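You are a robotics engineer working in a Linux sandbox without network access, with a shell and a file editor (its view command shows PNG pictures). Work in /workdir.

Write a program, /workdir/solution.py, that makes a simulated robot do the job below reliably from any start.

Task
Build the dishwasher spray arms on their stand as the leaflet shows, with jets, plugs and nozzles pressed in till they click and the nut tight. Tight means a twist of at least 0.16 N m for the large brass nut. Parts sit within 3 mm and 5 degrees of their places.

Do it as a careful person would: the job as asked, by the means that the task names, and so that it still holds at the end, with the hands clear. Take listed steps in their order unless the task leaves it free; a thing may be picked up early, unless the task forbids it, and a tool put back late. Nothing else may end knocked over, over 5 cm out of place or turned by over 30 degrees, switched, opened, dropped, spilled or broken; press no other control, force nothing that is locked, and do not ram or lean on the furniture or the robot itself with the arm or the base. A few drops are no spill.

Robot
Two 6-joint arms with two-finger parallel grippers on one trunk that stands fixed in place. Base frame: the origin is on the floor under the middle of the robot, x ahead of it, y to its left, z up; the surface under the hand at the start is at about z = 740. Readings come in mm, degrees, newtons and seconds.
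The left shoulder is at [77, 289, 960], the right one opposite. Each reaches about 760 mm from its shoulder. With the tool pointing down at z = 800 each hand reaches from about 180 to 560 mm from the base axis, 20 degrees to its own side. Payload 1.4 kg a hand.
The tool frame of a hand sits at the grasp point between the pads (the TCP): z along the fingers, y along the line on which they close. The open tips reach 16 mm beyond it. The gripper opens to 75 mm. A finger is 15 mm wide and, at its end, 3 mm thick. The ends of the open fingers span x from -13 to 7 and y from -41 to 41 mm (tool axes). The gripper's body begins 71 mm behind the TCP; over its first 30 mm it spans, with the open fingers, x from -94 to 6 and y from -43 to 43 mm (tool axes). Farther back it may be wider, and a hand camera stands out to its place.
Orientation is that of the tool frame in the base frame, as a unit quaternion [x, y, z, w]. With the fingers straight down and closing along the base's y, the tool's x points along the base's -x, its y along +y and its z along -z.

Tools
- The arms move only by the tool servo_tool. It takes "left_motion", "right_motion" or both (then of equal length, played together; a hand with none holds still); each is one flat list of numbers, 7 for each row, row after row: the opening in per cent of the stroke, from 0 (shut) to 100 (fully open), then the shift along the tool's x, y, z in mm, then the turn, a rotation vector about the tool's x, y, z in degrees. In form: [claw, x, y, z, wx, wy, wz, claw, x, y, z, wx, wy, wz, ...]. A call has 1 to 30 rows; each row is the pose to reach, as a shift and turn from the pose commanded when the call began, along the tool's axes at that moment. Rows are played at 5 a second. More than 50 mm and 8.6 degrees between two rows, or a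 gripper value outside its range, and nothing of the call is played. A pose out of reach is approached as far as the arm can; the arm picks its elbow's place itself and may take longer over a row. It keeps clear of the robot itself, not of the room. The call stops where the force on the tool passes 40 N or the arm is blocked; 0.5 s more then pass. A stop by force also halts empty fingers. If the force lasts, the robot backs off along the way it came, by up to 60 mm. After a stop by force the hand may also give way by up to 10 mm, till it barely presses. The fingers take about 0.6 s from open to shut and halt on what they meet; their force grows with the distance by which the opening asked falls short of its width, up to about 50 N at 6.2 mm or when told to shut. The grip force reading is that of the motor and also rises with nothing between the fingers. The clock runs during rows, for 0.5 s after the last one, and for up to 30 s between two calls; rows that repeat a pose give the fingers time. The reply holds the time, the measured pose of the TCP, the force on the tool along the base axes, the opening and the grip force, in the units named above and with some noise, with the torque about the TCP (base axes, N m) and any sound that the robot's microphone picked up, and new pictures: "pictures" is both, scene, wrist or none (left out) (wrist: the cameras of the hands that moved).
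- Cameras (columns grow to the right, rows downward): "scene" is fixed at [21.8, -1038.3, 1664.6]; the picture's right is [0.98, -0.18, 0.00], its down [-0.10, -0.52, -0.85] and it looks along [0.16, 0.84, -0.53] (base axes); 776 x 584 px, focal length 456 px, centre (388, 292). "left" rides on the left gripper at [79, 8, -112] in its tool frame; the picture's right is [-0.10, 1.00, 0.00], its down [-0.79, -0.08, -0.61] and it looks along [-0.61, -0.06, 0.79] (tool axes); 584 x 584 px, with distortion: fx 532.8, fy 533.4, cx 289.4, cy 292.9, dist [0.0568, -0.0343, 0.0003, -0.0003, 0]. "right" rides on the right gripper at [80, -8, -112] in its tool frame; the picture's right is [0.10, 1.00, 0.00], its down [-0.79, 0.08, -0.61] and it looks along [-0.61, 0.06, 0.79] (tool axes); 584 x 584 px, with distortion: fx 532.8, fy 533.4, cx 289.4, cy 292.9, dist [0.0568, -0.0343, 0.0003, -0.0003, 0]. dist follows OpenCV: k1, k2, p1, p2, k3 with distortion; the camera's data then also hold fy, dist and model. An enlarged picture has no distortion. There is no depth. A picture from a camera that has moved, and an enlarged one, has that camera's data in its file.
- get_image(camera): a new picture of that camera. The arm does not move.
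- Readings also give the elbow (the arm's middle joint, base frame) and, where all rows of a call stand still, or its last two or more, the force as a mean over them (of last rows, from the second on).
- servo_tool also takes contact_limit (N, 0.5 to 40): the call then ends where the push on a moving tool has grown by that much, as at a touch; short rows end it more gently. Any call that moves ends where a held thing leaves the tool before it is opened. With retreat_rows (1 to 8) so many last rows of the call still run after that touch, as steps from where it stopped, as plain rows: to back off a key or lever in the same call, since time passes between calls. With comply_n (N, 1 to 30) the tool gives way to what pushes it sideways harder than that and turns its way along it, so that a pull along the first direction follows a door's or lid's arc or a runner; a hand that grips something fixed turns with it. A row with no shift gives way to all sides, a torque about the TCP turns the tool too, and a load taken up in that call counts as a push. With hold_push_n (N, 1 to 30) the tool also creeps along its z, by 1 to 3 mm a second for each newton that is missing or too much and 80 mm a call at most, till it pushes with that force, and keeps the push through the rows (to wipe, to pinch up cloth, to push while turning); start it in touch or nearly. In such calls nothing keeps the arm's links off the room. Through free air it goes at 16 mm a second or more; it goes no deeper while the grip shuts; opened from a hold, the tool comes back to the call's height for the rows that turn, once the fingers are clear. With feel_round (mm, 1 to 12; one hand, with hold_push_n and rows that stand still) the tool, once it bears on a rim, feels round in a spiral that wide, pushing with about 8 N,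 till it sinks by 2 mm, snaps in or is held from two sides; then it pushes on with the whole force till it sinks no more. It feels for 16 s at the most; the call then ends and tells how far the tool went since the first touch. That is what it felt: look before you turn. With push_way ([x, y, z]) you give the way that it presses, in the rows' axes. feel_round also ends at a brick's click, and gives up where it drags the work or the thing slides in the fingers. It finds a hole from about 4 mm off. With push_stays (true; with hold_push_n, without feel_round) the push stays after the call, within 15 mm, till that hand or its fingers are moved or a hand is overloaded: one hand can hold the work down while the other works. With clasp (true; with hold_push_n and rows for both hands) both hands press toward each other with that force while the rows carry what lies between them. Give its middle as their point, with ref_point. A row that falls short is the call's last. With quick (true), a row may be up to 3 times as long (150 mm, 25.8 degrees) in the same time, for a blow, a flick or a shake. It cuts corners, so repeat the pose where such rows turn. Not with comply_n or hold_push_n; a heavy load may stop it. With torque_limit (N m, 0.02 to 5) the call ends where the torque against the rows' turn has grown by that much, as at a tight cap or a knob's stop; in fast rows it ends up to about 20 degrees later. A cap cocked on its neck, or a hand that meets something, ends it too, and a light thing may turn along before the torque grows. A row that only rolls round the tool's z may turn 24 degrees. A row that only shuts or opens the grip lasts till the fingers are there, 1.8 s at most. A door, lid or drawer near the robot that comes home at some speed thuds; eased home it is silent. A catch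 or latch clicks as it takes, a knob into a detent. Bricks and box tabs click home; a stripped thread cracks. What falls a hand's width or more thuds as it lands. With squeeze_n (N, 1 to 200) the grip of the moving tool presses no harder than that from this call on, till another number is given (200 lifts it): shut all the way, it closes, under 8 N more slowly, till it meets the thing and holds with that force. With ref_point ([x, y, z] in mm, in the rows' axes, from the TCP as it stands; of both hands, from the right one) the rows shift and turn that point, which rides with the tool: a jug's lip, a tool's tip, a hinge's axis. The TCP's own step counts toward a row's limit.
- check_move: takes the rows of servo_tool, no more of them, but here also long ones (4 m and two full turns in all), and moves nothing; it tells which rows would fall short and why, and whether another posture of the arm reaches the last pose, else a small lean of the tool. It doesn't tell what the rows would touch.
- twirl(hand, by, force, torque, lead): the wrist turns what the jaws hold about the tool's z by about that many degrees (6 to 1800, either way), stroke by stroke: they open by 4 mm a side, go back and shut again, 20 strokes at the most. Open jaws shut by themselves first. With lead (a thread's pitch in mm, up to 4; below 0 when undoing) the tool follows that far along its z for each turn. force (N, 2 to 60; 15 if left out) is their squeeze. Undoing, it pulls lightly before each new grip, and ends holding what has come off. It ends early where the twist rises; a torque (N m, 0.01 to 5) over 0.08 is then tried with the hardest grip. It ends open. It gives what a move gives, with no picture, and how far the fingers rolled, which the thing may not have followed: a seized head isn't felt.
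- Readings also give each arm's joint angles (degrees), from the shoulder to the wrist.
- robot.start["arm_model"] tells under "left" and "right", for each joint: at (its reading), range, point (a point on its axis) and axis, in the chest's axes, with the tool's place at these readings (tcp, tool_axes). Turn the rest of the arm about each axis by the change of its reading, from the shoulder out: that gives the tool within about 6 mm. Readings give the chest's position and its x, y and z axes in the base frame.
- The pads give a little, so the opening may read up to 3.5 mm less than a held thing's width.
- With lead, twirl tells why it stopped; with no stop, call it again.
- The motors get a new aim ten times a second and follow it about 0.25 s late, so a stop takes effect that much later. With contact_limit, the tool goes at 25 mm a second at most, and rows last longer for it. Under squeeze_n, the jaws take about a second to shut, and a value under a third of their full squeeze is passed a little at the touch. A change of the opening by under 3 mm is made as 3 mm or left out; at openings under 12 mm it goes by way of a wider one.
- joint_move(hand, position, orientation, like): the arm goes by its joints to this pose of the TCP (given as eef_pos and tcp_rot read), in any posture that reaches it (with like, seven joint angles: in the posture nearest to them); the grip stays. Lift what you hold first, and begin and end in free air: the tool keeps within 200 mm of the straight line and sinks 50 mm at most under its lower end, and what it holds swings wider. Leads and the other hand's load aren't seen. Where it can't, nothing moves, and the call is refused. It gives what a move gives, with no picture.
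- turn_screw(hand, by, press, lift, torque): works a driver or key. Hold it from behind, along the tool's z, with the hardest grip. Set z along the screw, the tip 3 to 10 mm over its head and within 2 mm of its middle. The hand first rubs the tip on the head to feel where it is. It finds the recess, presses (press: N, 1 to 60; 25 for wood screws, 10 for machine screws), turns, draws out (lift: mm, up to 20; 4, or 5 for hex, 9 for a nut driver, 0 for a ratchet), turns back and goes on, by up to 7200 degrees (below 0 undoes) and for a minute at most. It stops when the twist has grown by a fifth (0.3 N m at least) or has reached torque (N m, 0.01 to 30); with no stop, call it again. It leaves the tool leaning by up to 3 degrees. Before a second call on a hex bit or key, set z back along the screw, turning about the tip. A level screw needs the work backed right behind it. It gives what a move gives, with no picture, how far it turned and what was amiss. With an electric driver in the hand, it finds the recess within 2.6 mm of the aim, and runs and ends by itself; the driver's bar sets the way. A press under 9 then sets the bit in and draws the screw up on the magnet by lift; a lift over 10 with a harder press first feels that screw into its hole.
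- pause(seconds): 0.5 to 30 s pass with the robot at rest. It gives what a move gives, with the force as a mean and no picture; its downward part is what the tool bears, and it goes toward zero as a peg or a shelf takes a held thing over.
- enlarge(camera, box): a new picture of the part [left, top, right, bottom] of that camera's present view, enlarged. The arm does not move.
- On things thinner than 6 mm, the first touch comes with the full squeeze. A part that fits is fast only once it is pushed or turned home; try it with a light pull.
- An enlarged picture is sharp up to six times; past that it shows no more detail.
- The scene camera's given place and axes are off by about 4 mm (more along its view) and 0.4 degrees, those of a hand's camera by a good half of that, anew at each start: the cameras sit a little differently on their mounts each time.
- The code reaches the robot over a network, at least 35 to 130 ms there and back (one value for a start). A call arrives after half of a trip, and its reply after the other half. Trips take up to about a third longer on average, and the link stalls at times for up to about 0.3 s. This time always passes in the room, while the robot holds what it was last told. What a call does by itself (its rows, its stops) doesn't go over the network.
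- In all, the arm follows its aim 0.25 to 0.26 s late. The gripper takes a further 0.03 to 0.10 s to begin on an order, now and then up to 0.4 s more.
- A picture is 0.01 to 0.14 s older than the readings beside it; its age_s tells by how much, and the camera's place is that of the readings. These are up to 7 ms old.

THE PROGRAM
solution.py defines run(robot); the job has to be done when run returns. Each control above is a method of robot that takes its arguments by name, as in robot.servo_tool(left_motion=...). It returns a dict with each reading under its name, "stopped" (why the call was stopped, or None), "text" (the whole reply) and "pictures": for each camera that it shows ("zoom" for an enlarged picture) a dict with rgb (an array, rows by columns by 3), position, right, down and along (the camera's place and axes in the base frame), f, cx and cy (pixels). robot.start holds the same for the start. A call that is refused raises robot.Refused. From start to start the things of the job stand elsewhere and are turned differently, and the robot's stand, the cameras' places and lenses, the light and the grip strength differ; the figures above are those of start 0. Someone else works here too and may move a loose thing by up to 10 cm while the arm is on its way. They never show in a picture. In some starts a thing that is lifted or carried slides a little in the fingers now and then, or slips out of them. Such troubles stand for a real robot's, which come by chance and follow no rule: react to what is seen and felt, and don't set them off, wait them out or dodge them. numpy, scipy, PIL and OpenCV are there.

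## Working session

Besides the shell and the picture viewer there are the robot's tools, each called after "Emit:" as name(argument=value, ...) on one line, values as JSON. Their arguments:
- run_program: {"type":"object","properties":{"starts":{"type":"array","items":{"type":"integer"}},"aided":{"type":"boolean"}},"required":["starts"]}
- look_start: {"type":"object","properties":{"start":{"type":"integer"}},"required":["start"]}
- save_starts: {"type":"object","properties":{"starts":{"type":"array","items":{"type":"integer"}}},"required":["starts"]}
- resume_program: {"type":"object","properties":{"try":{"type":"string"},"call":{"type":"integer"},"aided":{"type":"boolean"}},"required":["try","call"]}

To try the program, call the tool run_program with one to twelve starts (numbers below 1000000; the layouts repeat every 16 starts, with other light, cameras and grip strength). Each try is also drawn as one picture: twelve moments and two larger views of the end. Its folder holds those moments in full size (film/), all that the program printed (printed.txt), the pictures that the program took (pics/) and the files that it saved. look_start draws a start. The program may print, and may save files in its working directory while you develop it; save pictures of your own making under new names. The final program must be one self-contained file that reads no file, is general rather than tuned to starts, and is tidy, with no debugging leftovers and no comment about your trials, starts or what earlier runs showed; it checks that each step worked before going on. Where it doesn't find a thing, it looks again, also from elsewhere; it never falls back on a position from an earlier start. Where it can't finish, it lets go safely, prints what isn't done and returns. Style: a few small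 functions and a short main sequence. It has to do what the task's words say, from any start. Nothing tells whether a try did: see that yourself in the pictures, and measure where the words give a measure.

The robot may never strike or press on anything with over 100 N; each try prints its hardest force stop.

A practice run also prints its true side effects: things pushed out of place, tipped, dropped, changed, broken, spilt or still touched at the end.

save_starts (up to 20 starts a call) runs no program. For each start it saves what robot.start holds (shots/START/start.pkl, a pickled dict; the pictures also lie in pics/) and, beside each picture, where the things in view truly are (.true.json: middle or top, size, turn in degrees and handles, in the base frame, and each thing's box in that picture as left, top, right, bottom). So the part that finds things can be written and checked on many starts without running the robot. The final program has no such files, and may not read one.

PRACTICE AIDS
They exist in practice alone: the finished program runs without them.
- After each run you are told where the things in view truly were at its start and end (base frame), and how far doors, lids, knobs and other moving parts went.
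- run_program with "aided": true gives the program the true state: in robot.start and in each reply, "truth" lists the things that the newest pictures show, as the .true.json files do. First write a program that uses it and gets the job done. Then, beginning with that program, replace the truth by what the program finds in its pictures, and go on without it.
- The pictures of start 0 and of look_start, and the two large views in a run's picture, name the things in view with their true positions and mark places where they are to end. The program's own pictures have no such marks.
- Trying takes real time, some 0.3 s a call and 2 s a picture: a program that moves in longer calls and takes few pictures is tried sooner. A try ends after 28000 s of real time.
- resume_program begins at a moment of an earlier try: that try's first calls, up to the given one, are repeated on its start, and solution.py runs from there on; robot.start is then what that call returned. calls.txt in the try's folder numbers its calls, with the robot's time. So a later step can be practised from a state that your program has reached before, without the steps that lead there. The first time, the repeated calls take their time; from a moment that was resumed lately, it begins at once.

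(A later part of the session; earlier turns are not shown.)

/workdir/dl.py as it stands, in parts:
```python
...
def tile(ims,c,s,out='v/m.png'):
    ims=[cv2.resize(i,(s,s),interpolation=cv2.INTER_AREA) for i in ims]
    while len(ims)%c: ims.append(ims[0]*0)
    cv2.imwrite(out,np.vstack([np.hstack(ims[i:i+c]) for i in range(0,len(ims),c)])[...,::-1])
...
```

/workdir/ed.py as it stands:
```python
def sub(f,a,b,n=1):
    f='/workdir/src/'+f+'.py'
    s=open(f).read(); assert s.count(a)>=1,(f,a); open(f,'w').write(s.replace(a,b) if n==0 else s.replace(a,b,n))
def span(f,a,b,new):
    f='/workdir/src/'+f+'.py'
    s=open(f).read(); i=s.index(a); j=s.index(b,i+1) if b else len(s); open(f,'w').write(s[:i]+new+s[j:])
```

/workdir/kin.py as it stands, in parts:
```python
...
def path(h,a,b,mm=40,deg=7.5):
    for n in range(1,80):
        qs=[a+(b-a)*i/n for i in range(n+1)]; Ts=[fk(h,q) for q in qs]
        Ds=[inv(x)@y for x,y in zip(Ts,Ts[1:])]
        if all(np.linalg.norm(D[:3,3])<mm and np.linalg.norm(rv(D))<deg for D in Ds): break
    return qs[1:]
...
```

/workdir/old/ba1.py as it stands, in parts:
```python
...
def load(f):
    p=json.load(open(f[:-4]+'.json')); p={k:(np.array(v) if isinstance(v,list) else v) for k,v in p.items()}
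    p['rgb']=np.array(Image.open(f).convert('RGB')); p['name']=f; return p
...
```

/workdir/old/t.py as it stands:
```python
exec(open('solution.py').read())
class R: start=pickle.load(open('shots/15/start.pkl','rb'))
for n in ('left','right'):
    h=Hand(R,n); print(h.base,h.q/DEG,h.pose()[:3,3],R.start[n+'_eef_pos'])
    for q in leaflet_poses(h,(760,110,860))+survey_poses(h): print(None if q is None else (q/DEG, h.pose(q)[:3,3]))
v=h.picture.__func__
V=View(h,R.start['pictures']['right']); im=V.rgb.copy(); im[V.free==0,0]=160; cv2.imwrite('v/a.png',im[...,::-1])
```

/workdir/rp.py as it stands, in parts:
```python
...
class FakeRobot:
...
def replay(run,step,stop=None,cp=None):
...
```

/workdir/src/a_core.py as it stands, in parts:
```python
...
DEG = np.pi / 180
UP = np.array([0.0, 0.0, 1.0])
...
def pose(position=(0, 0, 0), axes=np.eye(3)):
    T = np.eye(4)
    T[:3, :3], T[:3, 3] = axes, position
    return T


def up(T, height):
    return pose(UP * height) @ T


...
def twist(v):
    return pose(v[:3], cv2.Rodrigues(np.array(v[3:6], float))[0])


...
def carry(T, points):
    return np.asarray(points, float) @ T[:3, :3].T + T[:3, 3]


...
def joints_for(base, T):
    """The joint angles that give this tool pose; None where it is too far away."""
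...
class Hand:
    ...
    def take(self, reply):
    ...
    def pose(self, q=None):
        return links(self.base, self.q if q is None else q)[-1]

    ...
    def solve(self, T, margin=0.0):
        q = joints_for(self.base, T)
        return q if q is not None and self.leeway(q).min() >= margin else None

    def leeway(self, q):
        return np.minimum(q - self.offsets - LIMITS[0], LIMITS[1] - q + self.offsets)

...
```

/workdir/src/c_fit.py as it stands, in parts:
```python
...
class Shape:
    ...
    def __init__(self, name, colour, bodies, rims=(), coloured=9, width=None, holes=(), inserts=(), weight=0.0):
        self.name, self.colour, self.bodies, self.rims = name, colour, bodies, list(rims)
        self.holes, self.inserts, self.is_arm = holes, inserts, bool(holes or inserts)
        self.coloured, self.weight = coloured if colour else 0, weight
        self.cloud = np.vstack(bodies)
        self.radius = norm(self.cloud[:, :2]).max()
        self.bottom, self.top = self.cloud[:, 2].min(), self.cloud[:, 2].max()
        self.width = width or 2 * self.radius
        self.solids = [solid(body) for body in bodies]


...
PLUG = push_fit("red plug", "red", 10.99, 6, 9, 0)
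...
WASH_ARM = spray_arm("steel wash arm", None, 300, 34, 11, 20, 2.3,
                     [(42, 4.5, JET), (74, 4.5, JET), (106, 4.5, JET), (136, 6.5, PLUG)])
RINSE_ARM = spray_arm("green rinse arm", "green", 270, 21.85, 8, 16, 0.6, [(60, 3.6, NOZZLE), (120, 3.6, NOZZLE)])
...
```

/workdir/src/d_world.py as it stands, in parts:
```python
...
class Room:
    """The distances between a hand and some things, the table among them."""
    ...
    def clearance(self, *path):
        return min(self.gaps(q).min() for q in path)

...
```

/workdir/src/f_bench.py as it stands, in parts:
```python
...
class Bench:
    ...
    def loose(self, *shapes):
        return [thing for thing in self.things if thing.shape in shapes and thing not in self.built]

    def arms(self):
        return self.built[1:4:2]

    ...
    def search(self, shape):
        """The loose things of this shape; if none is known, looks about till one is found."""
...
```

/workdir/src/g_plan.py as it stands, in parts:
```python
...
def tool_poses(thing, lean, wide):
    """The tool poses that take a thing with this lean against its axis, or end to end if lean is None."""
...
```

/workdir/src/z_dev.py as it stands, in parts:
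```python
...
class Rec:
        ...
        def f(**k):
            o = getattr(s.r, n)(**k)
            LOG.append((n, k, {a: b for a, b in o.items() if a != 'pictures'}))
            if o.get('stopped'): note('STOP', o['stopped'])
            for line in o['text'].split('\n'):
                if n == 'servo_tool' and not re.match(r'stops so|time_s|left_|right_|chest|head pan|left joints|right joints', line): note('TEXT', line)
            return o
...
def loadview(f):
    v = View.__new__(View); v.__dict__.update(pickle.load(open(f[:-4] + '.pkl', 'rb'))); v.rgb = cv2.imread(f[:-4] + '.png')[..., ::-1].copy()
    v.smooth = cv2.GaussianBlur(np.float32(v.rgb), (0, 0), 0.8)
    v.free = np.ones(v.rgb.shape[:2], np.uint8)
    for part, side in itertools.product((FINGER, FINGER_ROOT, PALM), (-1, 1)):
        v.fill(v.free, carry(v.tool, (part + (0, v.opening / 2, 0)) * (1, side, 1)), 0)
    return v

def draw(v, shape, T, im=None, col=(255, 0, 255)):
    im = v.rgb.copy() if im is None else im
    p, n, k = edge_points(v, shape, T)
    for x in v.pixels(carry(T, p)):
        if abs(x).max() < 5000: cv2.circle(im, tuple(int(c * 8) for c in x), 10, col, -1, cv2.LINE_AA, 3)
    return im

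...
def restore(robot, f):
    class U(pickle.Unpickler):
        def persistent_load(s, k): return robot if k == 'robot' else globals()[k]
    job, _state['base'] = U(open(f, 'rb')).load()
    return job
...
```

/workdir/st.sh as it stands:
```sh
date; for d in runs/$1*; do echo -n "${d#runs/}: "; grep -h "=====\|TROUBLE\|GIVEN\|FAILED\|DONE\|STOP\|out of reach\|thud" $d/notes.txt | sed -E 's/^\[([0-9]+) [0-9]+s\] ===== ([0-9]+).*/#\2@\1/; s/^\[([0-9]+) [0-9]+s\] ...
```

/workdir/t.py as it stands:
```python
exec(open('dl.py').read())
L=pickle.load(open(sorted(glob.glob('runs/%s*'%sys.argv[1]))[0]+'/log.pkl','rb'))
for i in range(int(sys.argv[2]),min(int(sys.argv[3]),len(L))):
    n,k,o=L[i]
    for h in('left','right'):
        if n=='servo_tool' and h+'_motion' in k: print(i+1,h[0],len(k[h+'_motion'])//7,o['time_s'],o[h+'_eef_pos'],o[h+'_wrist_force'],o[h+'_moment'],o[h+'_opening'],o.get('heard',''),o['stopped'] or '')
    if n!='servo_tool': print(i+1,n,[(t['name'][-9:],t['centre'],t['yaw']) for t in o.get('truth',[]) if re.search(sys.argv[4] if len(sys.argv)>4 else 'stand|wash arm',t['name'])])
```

```bash
cd /workdir; python - <<'E'
from ed import *
sub('c_fit','self.bottom, self.top = self.cloud[:, 2].min(), self.cloud[:, 2].max()','self.bottom, self.top = np.sort(np.vstack(bodies[:2])[:, 2])[[0, -1]]      # leaving out what is pressed in')
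E
sed -n '/===== 11/,/TROUBLE no red/p' runs/038_start52/notes.txt | cut -c1-190 | head -30;  sed -n '/===== 3/,/TROUBLE/p' runs/038_start53/notes.txt | cut -c1-190; grep locate runs/038_start53/notes.txt;  sed -n '/===== 4/,/\[130/p' runs/038_start55/notes.txt | cut -c1-190
```

```text
[187 477s] ===== 11 plug 2 cpu 87
[187 478s] holes [2.02] -105 [0.26]
[187 478s] swing 88.26 -16.74
[194 498s] angle steel wash arm -14.76 [ 0.32  2.24 -0.96] 0.78
[194 498s] colours [1. 0.] [0. 0.]
[194 498s] swing -14.76 -16.74
[194 498s] holes [0.25]
[194 498s] direct red plug [356.31 141.35 755.06] 0.21 left
[198 508s] refit red plug [355.08 139.81 756.51] [-1.23 -1.54  1.45] [0.13 0.26 1.11] 0.84
[204 512s] gripped left 0.67 20.3 [-0.41  1.14  0.24]
[206 515s] load red plug [ 0.15 -0.51 10.03] [ 2.6  -0.51 -4.96] [ 0.83 -0.09  0.39] 0.33 7 20.3
[206 515s] setting left inf -22.04
[206 515s] TROUBLE no place was found for the red plug
[208 521s] find stand 0.59
[208 523s] angle steel wash arm -14.52 [-2.    1.37  0.12] 0.79
[208 523s] colours [0.18 0.71] [0. 0.]
[213 539s] identify yellow nozzle [621.06 -18.02 753.1 ] [ 0.24  0.94 -0.25] 0.1
[224 564s] identify white ring [466.65 268.78 744.82] [-0.14 -0.16  0.98] 0.09
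[227 572s] identify brass nut [617.46 -25.25 753.5 ] [ 0.7  -0.39  0.6 ] 0.1
[233 589s] identify brass nut [453.65 428.75 751.48] [ 0.   -0.91  0.42] 0.5
[233 590s] identify orange spacer [459.21 444.92 752.95] [-0.81 -0.33  0.47] 0.08
[241 613s] identify orange spacer [ 669.74 -317.67  757.06] [ 0.4  -0.9  -0.18] 0.06
[254 646s] identify red plug [ 598.77 -379.61  753.55] [-0.81 -0.58  0.07] 0.07
[263 671s] identify white ring [ 567.56 -417.58  747.48] [-0.11 -0.39  0.91] 0.19
[280 706s] identify red plug [ 604.96 -384.75  753.45] [-0.81 -0.2   0.56] 0.07
[289 728s] identify orange spacer [ 557.11 -628.04  752.97] [0.99 0.11 0.07] 0.27
[293 740s] identify red plug [ 601.01 -387.8   750.86] [-0.56 -0.79  0.26] 0.07
[305 766s] TROUBLE no red plug was found
[100 366s] ===== 3 the wash arm cpu 77
[100 367s] direct steel wash arm [339.71 -11.58 763.93] inf None
[100 367s] TROUBLE no way was found to take the steel wash arm
[80 313s] locate stand [491.61   1.4  739.98] 0.57
[80 316s] locate green rinse arm [276.06 -13.02 762.66] 0.54
[80 317s] locate steel wash arm [339.71 -11.58 763.93] 0.62
[80 319s] locate jet board [417.69 287.27 739.73] 0.37
[80 322s] locate nozzle board [ 433.22 -293.9   739.79] 0.39
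[113 364s] ===== 4 jet 1 cpu 72
[113 364s] holes [1.82 0.93 1.77 0.74 1.75 7.  ]
[113 364s] direct blue jet [383.44 195.48 755.28] 1.21 right
[116 369s] refit blue jet [382.97 199.52 756.69] [-0.47  4.03  1.41] [ 0.04 -0.21 -0.16] 0.71
[121 373s] gripped right 0.81 14.0 [-0.85 -0.38 -0.73]
[123 376s] load blue jet [-2.35 -1.17 15.83] [-0.28 -1.17  0.65] [-0.1   0.   -0.06] 0.56 1 14.0
[123 376s] setting right 0.77 -45.57
[125 382s] load blue jet [-2.36 -1.16 15.88] [-0.01  0.01  0.05] [-0.02  0.79 -0.05] 0.74 1 14.0
[125 383s] measure [ 1.19 -0.31 17.8 ] [-0.44  0.54] [-2.15 -0.16 -5.16] [ 0.19  0.01 57.3 ] 0.65
[125 383s] landing 3.57 17.8
[125 383s] TROUBLE the right arm cannot reach that far
[128 391s] find stand 0.52
[128 392s] angle steel wash arm 39.59 [-0.47  0.32 -1.8 ] 0.72
[128 392s] colours [] []
[128 392s] holes [1.82 0.91 1.77 0.75 1.75 7.  ]
[128 393s] setting right 0.86 -44.77
[130 400s] load blue jet [-2.33 -1.15 15.79] [ 0.03  0.01 -0.09] [-0.    0.07  0.02] 0.76 1 14.0
```

```bash
cd /workdir; bash st.sh 037_start53; bash st.sh 036_start37; cat > q20.py <<'E'
exec(open('rp.py').read())
d='runs/038_start53'; R=FakeRobot(d); B,_=restore(R,d+'/cp_03.pkl')
arm=B.loose(WASH_ARM)[0]; print(arm.T, B.loose(RINSE_ARM)[0].T)
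for h in B.hands:
  room=Room([t for t in B.things if t is not arm],h,51)
  for lean in range(15,56,5):
    for tool in tool_poses(arm,lean*DEG,False):
        out=[]
        for z in (0,18,45):
            q=joints_for(h.base,up(tool,z))
            out.append(None if q is None else (int(h.leeway(q).argmin()),round(h.leeway(q).min()/DEG),round(room.clearance(q),1)))
        if out[0] and out[0][1]>-10: print(h.name,lean,tool[:3,2],out)
print('55')
B=replay('038_start55',4,126)
h=B.hands[1]; print(h.q/DEG,h.leeway(h.q)/DEG)
v,=[loadview(f[:-4]+'.png') for f in glob.glob('runs/038_start52/views/*.pkl') if pickle.load(open(f,'rb'))['call']==206]
tile([draw(v,PLUG,v.tag[0][1]),v.rgb],2,500)
E
timeout 200 python q20.py
```

```text
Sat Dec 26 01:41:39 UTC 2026
037_start53: #0@0 #1@30 #2@78 @93 !white ring is not held properly @96 STOP l held thing left the tool; the commanded p @96 TEXT heard: thud @96 !left arm was stopped in row 3 (left hand): the  @100 !white ring is not where it was #3@130 @145 !fingers missed the steel wash arm @155 !steel wash arm is not where it was @162 !steel wash arm is not where it was @168 !steel wash arm is not where it was @174 !steel wash arm is not where it was @174 FAILED Traceback (most recent call last): 
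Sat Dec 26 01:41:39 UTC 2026
036_start37*: [[ -0.03  -1.     0.   339.71]
 [  1.    -0.03  -0.   -11.58]
 [  0.     0.     1.   763.93]
 [  0.     0.     0.     1.  ]] [[ -0.03  -1.     0.05 276.06]
 [  1.    -0.03  -0.   -13.02]
 [  0.01   0.05   1.   762.66]
 [  0.     0.     0.     1.  ]]
left 15 [ 0.01 -0.26 -0.97] [(3, 49, np.float64(-3.3)), (3, 46, np.float64(14.1)), (3, 41, np.float64(36.4))]
left 20 [ 0.01 -0.34 -0.94] [(3, 55, np.float64(-3.7)), (3, 52, np.float64(13.7)), (3, 47, np.float64(36.1))]
left 25 [ 0.01 -0.42 -0.91] [(4, 60, np.float64(-4.0)), (3, 58, np.float64(13.4)), (3, 53, np.float64(36.0))]
left 30 [ 0.01 -0.5  -0.87] [(4, 56, np.float64(-4.3)), (4, 56, np.float64(13.1)), (4, 56, np.float64(35.9))]
left 35 [ 0.01 -0.57 -0.82] [(2, 52, np.float64(-4.4)), (4, 52, np.float64(12.9)), (4, 52, np.float64(35.9))]
left 40 [ 0.02 -0.64 -0.77] [(2, 48, np.float64(-5.2)), (4, 48, np.float64(10.4)), (4, 48, np.float64(33.9))]
left 45 [ 0.02 -0.71 -0.71] [(4, 44, np.float64(-5.1)), (4, 44, np.float64(10.4)), (4, 44, np.float64(34.0))]
left 50 [ 0.02 -0.76 -0.64] [(4, 40, np.float64(-5.0)), (4, 40, np.float64(10.4)), (4, 40, np.float64(34.3))]
left 55 [ 0.02 -0.82 -0.57] [(4, 36, np.float64(-6.7)), (4, 36, np.float64(10.5)), (4, 36, np.float64(34.6))]
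right 15 [-0.01  0.26 -0.97] [(3, 52, np.float64(-4.5)), (3, 49, np.float64(12.8)), (3, 44, np.float64(36.4))]
right 20 [-0.01  0.34 -0.94] [(3, 58, np.float64(-4.6)), (3, 54, np.float64(12.8)), (3, 49, np.float64(36.2))]
right 25 [-0.01  0.42 -0.91] [(2, 55, np.float64(-4.6)), (2, 56, np.float64(12.8)), (3, 54, np.float64(36.0))]
right 30 [-0.01  0.5  -0.87] [(2, 51, np.float64(-4.5)), (2, 52, np.float64(12.9)), (2, 54, np.float64(35.9))]
right 35 [-0.01  0.57 -0.82] [(2, 48, np.float64(-4.3)), (2, 48, np.float64(13.1)), (2, 50, np.float64(35.9))]
right 40 [-0.02  0.64 -0.77] [(2, 44, np.float64(-5.3)), (2, 45, np.float64(10.9)), (2, 46, np.float64(33.9))]
right 45 [-0.02  0.71 -0.71] [(2, 41, np.float64(-5.2)), (2, 41, np.float64(11.2)), (4, 42, np.float64(34.0))]
right 50 [-0.02  0.77 -0.64] [(4, 38, np.float64(-5.1)), (4, 38, np.float64(11.6)), (4, 38, np.float64(34.2))]
right 55 [-0.02  0.82 -0.57] [(4, 33, np.float64(-6.7)), (4, 33, np.float64(11.3)), (4, 33, np.float64(34.5))]
55
[113] holes [2.15 1.35 2.1  1.16 2.09 7.  ]
[113] direct blue jet [383.44 195.48 755.28] 1.63 right
[116] refit blue jet [383.9  201.11 755.99] [0.46 5.63 0.71] [ 0.07 -0.97 -0.19] 0.71
DIVERGED at 123 enlarge servo_tool
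[ 52.5   53.83 -12.45   7.23  17.21 -18.99] [57.9  46.73 37.72 72.81 61.04 98.18]grep: runs/036_start37*/notes.txt: No such file or directory
tail: cannot open 'runs/036_start37*/notes.txt' for reading: No such file or directory
```

View /workdir/v/m.png

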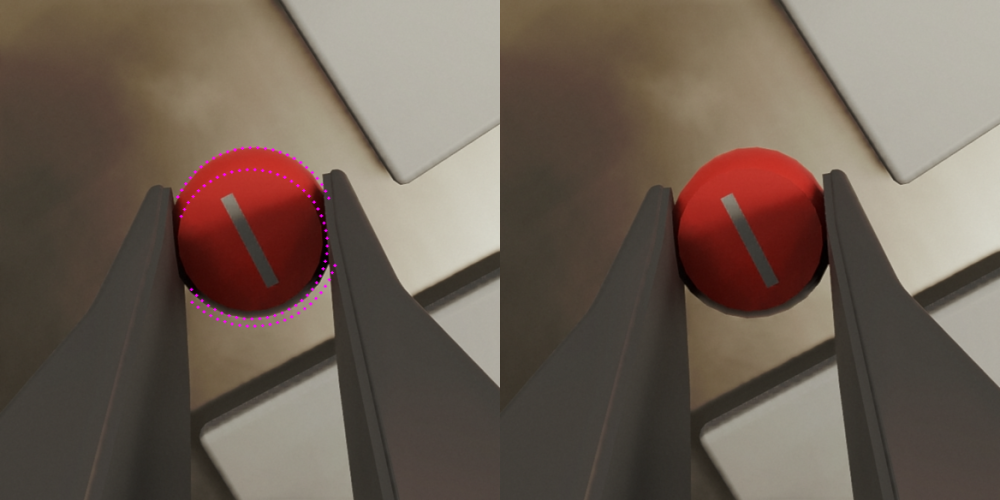

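```bash
cd /workdir; cat > q20.py <<'E'
exec(open('rp.py').read())
d='runs/038_start53'; R=FakeRobot(d); B,_=restore(R,d+'/cp_03.pkl')
arm=B.loose(WASH_ARM)[0]; h=B.hands[0]
for tool in tool_poses(arm,35*DEG,False):
    q=h.solve(tool)
    if q is not None:
        for t in B.things:
            c=Room([B.table,t],h,51).clearance(q)
            print(t.shape.name,t.place,t.T[:3,2],round(c,1))
for t in [o for n,k,o in R.L if o.get('truth')][-1]['truth']: print(t['name'],t['centre'],t['tilt'])
E
timeout 200 python q20.py; grep -n "identify\|anchor" runs/038_start53/notes.txt | cut -c1-120 | grep -i "ring\|nut\|spacer"; python t.py 038_start55 123 126
```

```text
table [600.   0. 740.] [0. 0. 1.] 14.8
leaflet [695.52  78.78 886.56] [ 0.86 -0.   -0.51] 14.8
yellow nozzle [ 533.38 -267.28  747.03] [-0.35  0.94  0.02] 14.8
white ring [352.74 -10.88 756.41] [0.16 0.21 0.96] -4.4
brass nut [ 364.91 -391.94  755.47] [0.02 0.   1.  ] 14.8
yellow nozzle [ 393.12 -332.61  754.71] [-0.89 -0.45  0.  ] 14.8
yellow nozzle [ 358.05 -290.8   754.78] [-0.77  0.64  0.01] 14.8
yellow nozzle [ 280.59 -286.82  746.94] [-0.07 -1.   -0.  ] 14.8
orange spacer [ 500.   -428.13  755.15] [-0.01  0.01  1.  ] 14.8
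white ring [ 524.05 -332.85  753.41] [-0.    0.04  1.  ] 14.8
blue jet [454.59 248.09 755.67] [ 0.2   0.98 -0.  ] 14.8
red plug [521.82 294.28 755.07] [ 0.01 -0.01  1.  ] 14.8
blue jet [339.72 420.02 748.01] [-0.99  0.12 -0.02] 14.8
blue jet [382.43 371.18 755.71] [ 0.61 -0.8  -0.01] 14.8
blue jet [297.7  341.27 748.28] [ 0.99 -0.13 -0.1 ] 14.8
blue jet [349.61 235.36 755.71] [ 1.   -0.03 -0.02] 14.8
red plug [425.57 431.77 746.11] [-0.01 -0.   -1.  ] 14.8
blue jet [493.72 365.38 755.71] [-0.82 -0.58  0.01] 14.8
stand [491.61   1.4  739.98] [0. 0. 1.] 14.8
green rinse arm [276.06 -13.02 762.66] [ 0.05 -0.    1.  ] 14.8
steel wash arm [339.71 -11.58 763.93] [ 0. -0.  1.] 5.5
jet board [417.69 287.27 739.73] [-0. -0.  1.] 14.8
nozzle board [ 433.22 -293.9   739.79] [ 0. -0.  1.] 14.8
arm rest [309.68 -12.32 738.98] [ 0. -0.  1.] 7.8
white ring [491.61   1.4  784.98] [0. 0. 1.] 14.8
spray arm stand [490.0, 1.0, 812.0] 0
white bearing ring [489.0, 1.0, 785.0] 0
steel wash arm [338.0, -12.0, 765.0] 0
orange spacer [502.0, -427.0, 755.0] 0
green rinse arm [275.0, -14.0, 762.0] 0
white bearing ring [524.0, -330.0, 753.0] 0
blue wash jet [295.0, 339.0, 748.0] 90
blue wash jet [497.0, 365.0, 756.0] 90
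blue wash jet [347.0, 232.0, 756.0] 90
blue wash jet [345.0, 416.0, 748.0] 90
blue wash jet [379.0, 371.0, 756.0] 90
red end plug [426.0, 428.0, 750.0] 180
yellow rinse nozzle [362.0, -293.0, 755.0] 90
yellow rinse nozzle [281.0, -283.0, 747.0] 90
yellow rinse nozzle [398.0, -330.0, 755.0] 90
yellow rinse nozzle [540.0, -275.0, 747.0] 90
5:[36 127s] identify white ring [353.72 -10.98 754.85] [0.16 0.21 0.96] 0.34
6:[40 138s] identify brass nut [ 364.76 -391.07  752.75] [0.02 0.   1.  ] 0.83
11:[45 188s] identify white ring [ 340.01 -219.5   754.64] [-0.08  0.03  1.  ] 0.71
12:[48 197s] identify orange spacer [ 499.61 -428.79  756.5 ] [-0.01  0.01  1.  ] 0.51
13:[51 214s] identify brass nut [ 781.96 -671.27  753.1 ] [ 0.76  0.65 -0.01] 0.17
14:[52 217s] identify white ring [ 525.49 -332.93  750.22] [-0.    0.04  1.  ] 0.62
15:[55 224s] identify brass nut [ 755.98 -601.08  752.99] [ 0.79  0.62 -0.01] 0.16
18:[63 247s] identify white ring [486.44 240.38 747.85] [ 0.12 -0.53  0.84] 0.18
24:[72 281s] identify white ring [426.99 332.68 748.09] [-0.23 -0.02  0.97] 0.13
25:[73 282s] identify white ring [360.99 320.83 745.84] [ 0.14 -0.28  0.95] 0.17
32:[80 322s] anchor brass nut [ 364.91 -391.94  755.47] 2.72 [ 0.52 -2.35  0.  ] 0.86
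34:[80 323s] anchor white ring [ 339.49 -219.08  754.32] -0.32 [-0.54  0.43 -0.  ] 0.65
35:[80 323s] anchor orange spacer [ 500.   -428.13  755.15] -1.35 [-0.02  0.86 -0.  ] 0.99
36:[80 323s] anchor white ring [ 524.05 -332.85  753.41] 3.19 [-0.27 -1.06  0.  ] 0.68
124 r 24 248.5 [538.2, -14.0, 843.7] [-0.7, 0.9, 3.0] [0.08, 0.12, -0.06] 14.0  
125 enlarge [('arm stand', [484.0, -54.0, 812.0], -163.0), (' wash arm', [484.0, -54.0, 801.0], -140.0)]
126 r 30 256.1 [381.7, -74.8, 970.6] [-1.0, -0.1, 0.9] [-0.04, -0.08, 0.03] 14.0  
```

```bash
cd /workdir; cat > q20.py <<'E'
exec(open('rp.py').read())
d='runs/038_start55'; R=FakeRobot(d); B,_=restore(R,d+'/cp_04.pkl')
h=B.hands[1]; h.take(R.L[123][2]); print(h.q/DEG,h.leeway(h.q)/DEG,h.pose())
arm=B.arms()[0]; print(arm.T)
for hole,_ in arm.shape.holes: print(hole,carry(arm.T,hole))
T=h.pose()
for s in (-1,1):
  tilt=twist([0,0,0,*np.cross(UP,arm.T[:3,0])*s*0.08])
  for z in (0,-10,-20):
    q=joints_for(h.base,pose(T[:3,3]+UP*z)@tilt@pose(axes=T[:3,:3])); print(s,z,None if q is None else h.leeway(q)/DEG)
E
timeout 200 python q20.py
```

```text
[  46.25   68.62  -41.73   54.58  -44.65 -101.58] [64.14 31.93  8.44 25.46 37.1  15.59] [[  0.57  -0.58   0.58 536.2 ]
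 [ -0.41  -0.81  -0.41  -4.61]
 [  0.71  -0.01  -0.7  847.78]
 [  0.     0.     0.     1.  ]]
[[  0.77  -0.64   0.   486.17]
 [  0.64   0.77   0.   -55.  ]
 [ -0.     0.     1.   800.64]
 [  0.     0.     0.     1.  ]]
[-42   0   7] [453.85 -81.82 807.64]
[42  0  7] [518.5  -28.18 807.64]
[-74   0   7] [ 429.22 -102.25  807.64]
[74  0  7] [543.13  -7.75 807.64]
[-106    0    7] [ 404.59 -122.68  807.64]
[106   0   7] [567.75  12.68 807.64]
[-136    0    7] [ 381.5  -141.83  807.64]
[136   0   7] [590.84  31.83 807.64]
-1 0 [64.06 35.68 16.99 34.83 36.57 15.56]
-1 -10 [64.06 34.67 17.36 36.21 36.57 15.56]
-1 -20 [64.06 33.59 17.6  37.53 36.57 15.56]
1 0 [64.23 26.53 -3.19 14.7  37.63 15.54]
1 -10 [64.23 25.8  -2.38 16.25 37.63 15.54]
1 -20 [64.23 24.95 -1.8  17.68 37.63 15.54]
```

```bash
cd /workdir; sed -n '352,372p' runs/038_start50/notes.txt | cut -c1-170; python - <<'E'
import glob,cv2,numpy as np,pickle,os
d='runs/038_start50'
L=pickle.load(open(d+'/log.pkl','rb')); fs=sorted(glob.glob(d+'/pics/*.png'),key=lambda f:int(os.path.basename(f).split('_')[0]))[3:]
pic=dict(zip([i+1 for i,x in enumerate(L) if x[0] in('get_image','enlarge')],fs))
ks=[k for k in pic if 549<k<562]; print(ks)
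cv2.imwrite('v/m.png',np.hstack([cv2.resize(cv2.imread(pic[k]),(380,380)) for k in ks]))
E
```

```text
[541 1028s] load yellow nozzle [ 0.27  0.28 14.07] [-0.   -0.01 -0.  ] [ 0.02 -0.01  0.  ] 0.79 1 12.2
[541 1029s] measure [-0.83 -0.06  3.48] [ 3.01 -0.71] [-0.51  2.65 -3.34] [-0.09 -0.05 57.3 ] 0.33
[541 1029s] landing 0.36 3.48
[543 1035s] push 7 [ -8.28 -10.05 -48.75] [-0.8, 0.7, 2.7] 12.2
[544 1036s] push 13 [ -29.5   -36.44 -114.4 ] [-2.5, -0.9, 4.2] 12.2
[545 1038s] push 17 [ -30.4   -38.19 -118.65] [-0.1, -0.8, 18.2] 12.2
[546 1040s] push 21 [ -30.59  -38.78 -120.  ] [-1.9, -0.6, 23.1] 12.2
[549 1050s] TROUBLE a yellow nozzle does not click in
[552 1058s] find stand 0.1
[554 1063s] find stand 0.17
[556 1068s] find stand 0.11
[558 1073s] find stand 0.18
[558 1073s] TROUBLE the stand was not found
[560 1077s] find stand 0.4
[560 1078s] angle green rinse arm 178.57 [-1.06 -1.48 -1.11] 0.72
[560 1079s] colours [1.] [0.]
[560 1080s] angle steel wash arm -78.85 [ 0.43 -0.68 -2.84] 0.77
[560 1080s] colours [0.58 0.18 1.  ] [0.   1.   0.18]
[560 1080s] holes [7.   2.29 7.  ] -135 [0.81 7.   0.35]
[560 1080s] swing 178.57 43.57
[567 1120s] angle green rinse arm 121.36 [ 0.95 -1.94 -3.16] 0.78
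[552, 554, 556, 558, 560]
```

View /workdir/v/m.png

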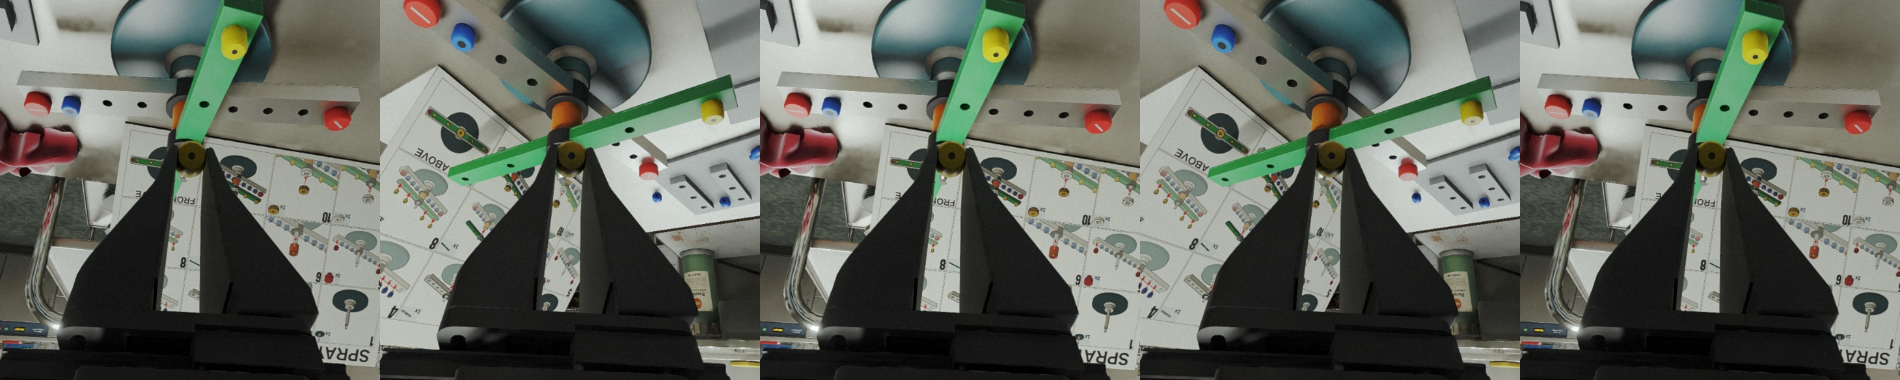

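```bash
cd /workdir; python - <<'E'
import glob,re,numpy as np,collections
S=collections.defaultdict(list)
for f in sorted(glob.glob('runs/038*/notes.txt')):
    step=''; out=[]
    L=open(f).read().split('\n')
    for i,l in enumerate(L):
        m=re.search(r'===== \d+ (\w+)',l)
        if m: step=m.group(1)
        if 'measure [' in l: S[step].append(float(l.split()[-1]))
        if ' push ' in l:
            v=re.findall(r'-?\d+\.?\d*',l.split('push')[1]); out.append('%s%s:%d'%(step[0] if v[0]=='7' else '',v[0],float(v[3])))
        if 'snap' in l: out.append('SNAP')
    print(f[9:16],' '.join(out)[:600])
for k,v in S.items(): print(k,len(v),np.percentile(v,[0,2,5,10,25,50,90]))
E
```

```text
start48 j7:-9 13:-11 17:-13 21:-14 j7:-10 13:-12 17:-13 21:-15 j7:-12 13:-17 SNAP 17:-22 p7:-17 SNAP 13:-22 p7:-18 SNAP 13:-22 n7:-17 13:-22 17:-25 21:-27 n7:-17 13:-21 17:-24 21:-27 n7:-17 13:-22 17:-25 21:-28 n7:-16 13:-21 17:-24 21:-26 n7:-17 13:-21 17:-24 21:-27 n7:-18 13:-22 17:-26 21:-28 n7:-19 13:-24 17:-27 21:-30 n7:-21 13:-28 17:-33 21:-36
start49 j7:-12 SNAP 13:-20 p7:-19 SNAP 13:-22 p7:-17 SNAP 13:-21 n7:-18 13:-22 17:-26 21:-28 n7:-18 13:-23 17:-25 21:-19 n7:-22 13:-27 17:-31 21:-24 n7:-20 13:-24 17:-28 21:-21 n7:-19 13:-23 17:-27 21:-19 n7:-19 13:-23 17:-18 21:-18 n7:-21 13:-25 17:-27 21:-20 n7:-20 13:-24 17:-26 21:-19
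start50 j7:-13 13:-18 SNAP 17:-24 p7:-12 13:-15 17:-17 21:-21 p7:-12 13:-15 17:-17 21:-21 p7:-18 SNAP 13:-23 p7:-21 SNAP 13:-26 n7:-20 13:-27 SNAP 17:-33 n7:-54 13:-114 17:-118 21:-120 n7:-48 13:-114 17:-119 21:-120 n7:-48 13:-114 17:-118 21:-120 n7:-16 13:-22 17:-25 21:-28 n7:-18 13:-23 17:-25 21:-29 n7:-17 13:-22 17:-25 21:-29 n7:-18 13:-22 17:-25 21:-28
start51 j7:-15 13:-20 17:-24 21:-26 j7:-17 13:-22 17:-24 21:-26 j7:-17 13:-22 17:-24 21:-26 j7:-13 13:-15 17:-17 21:-19 j7:-16 13:-20 17:-24 21:-26 j7:-12 13:-15 17:-17 21:-18 j7:-13 13:-20 17:-22 21:-24 j7:-15 13:-20 17:-22 21:-24 j7:-16 13:-20 17:-22 21:-24 j7:-15 13:-20 17:-24 21:-26 j7:-12 13:-15 17:-16 21:-18 j7:-15 13:-20 17:-24 21:-26 j7:-15 13:-20 17:-24 21:-26 j7:-15 13:-20 17:-24 21:-26 j7:-15 13:-20 17:-23 21:-25 p7:-21 SNAP 13:-24 p7:-20 13:-23 17:-25 21:-27 p7:-20 13:-23 17:-25 21:-27 p7:-20 13:-23 17:-25 21:-27
start52 j7:-11 SNAP 13:-19 p7:-21 SNAP 13:-26
start53 
start54 j7:-7 13:-11 SNAP 17:-16 p7:-15 SNAP 13:-19 p7:-20 SNAP 13:-25 n7:-19 13:-23 17:-26 21:-29 n7:-18 13:-22 17:-25 21:-29 n7:-18 13:-23 17:-25 21:-29 n7:-18 13:-23 17:-25 21:-28 n7:-19 13:-23 17:-26 21:-29 n7:-18 13:-23 17:-26 21:-30 n7:-19 13:-24 17:-20 21:-19 n7:-20 13:-25 17:-19 21:-19 n7:-20 13:-24 17:-19 21:-18 n7:-21 13:-25 17:-18 21:-17
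start55 p7:-20 SNAP 13:-25 p7:-17 SNAP 13:-22 n7:-19 13:-23 17:-25 21:-27 n7:-19 13:-23 17:-25 21:-27 n7:-18 13:-22 17:-25 21:-26
jet 128 [0.36   0.4454 0.5135 0.547  0.63   0.67   0.77  ]
plug 72 [0.33   0.3626 0.411  0.663  0.72   0.82   0.9   ]
nozzle 255 [0.07  0.32  0.34  0.654 0.75  0.83  0.88 ]
```

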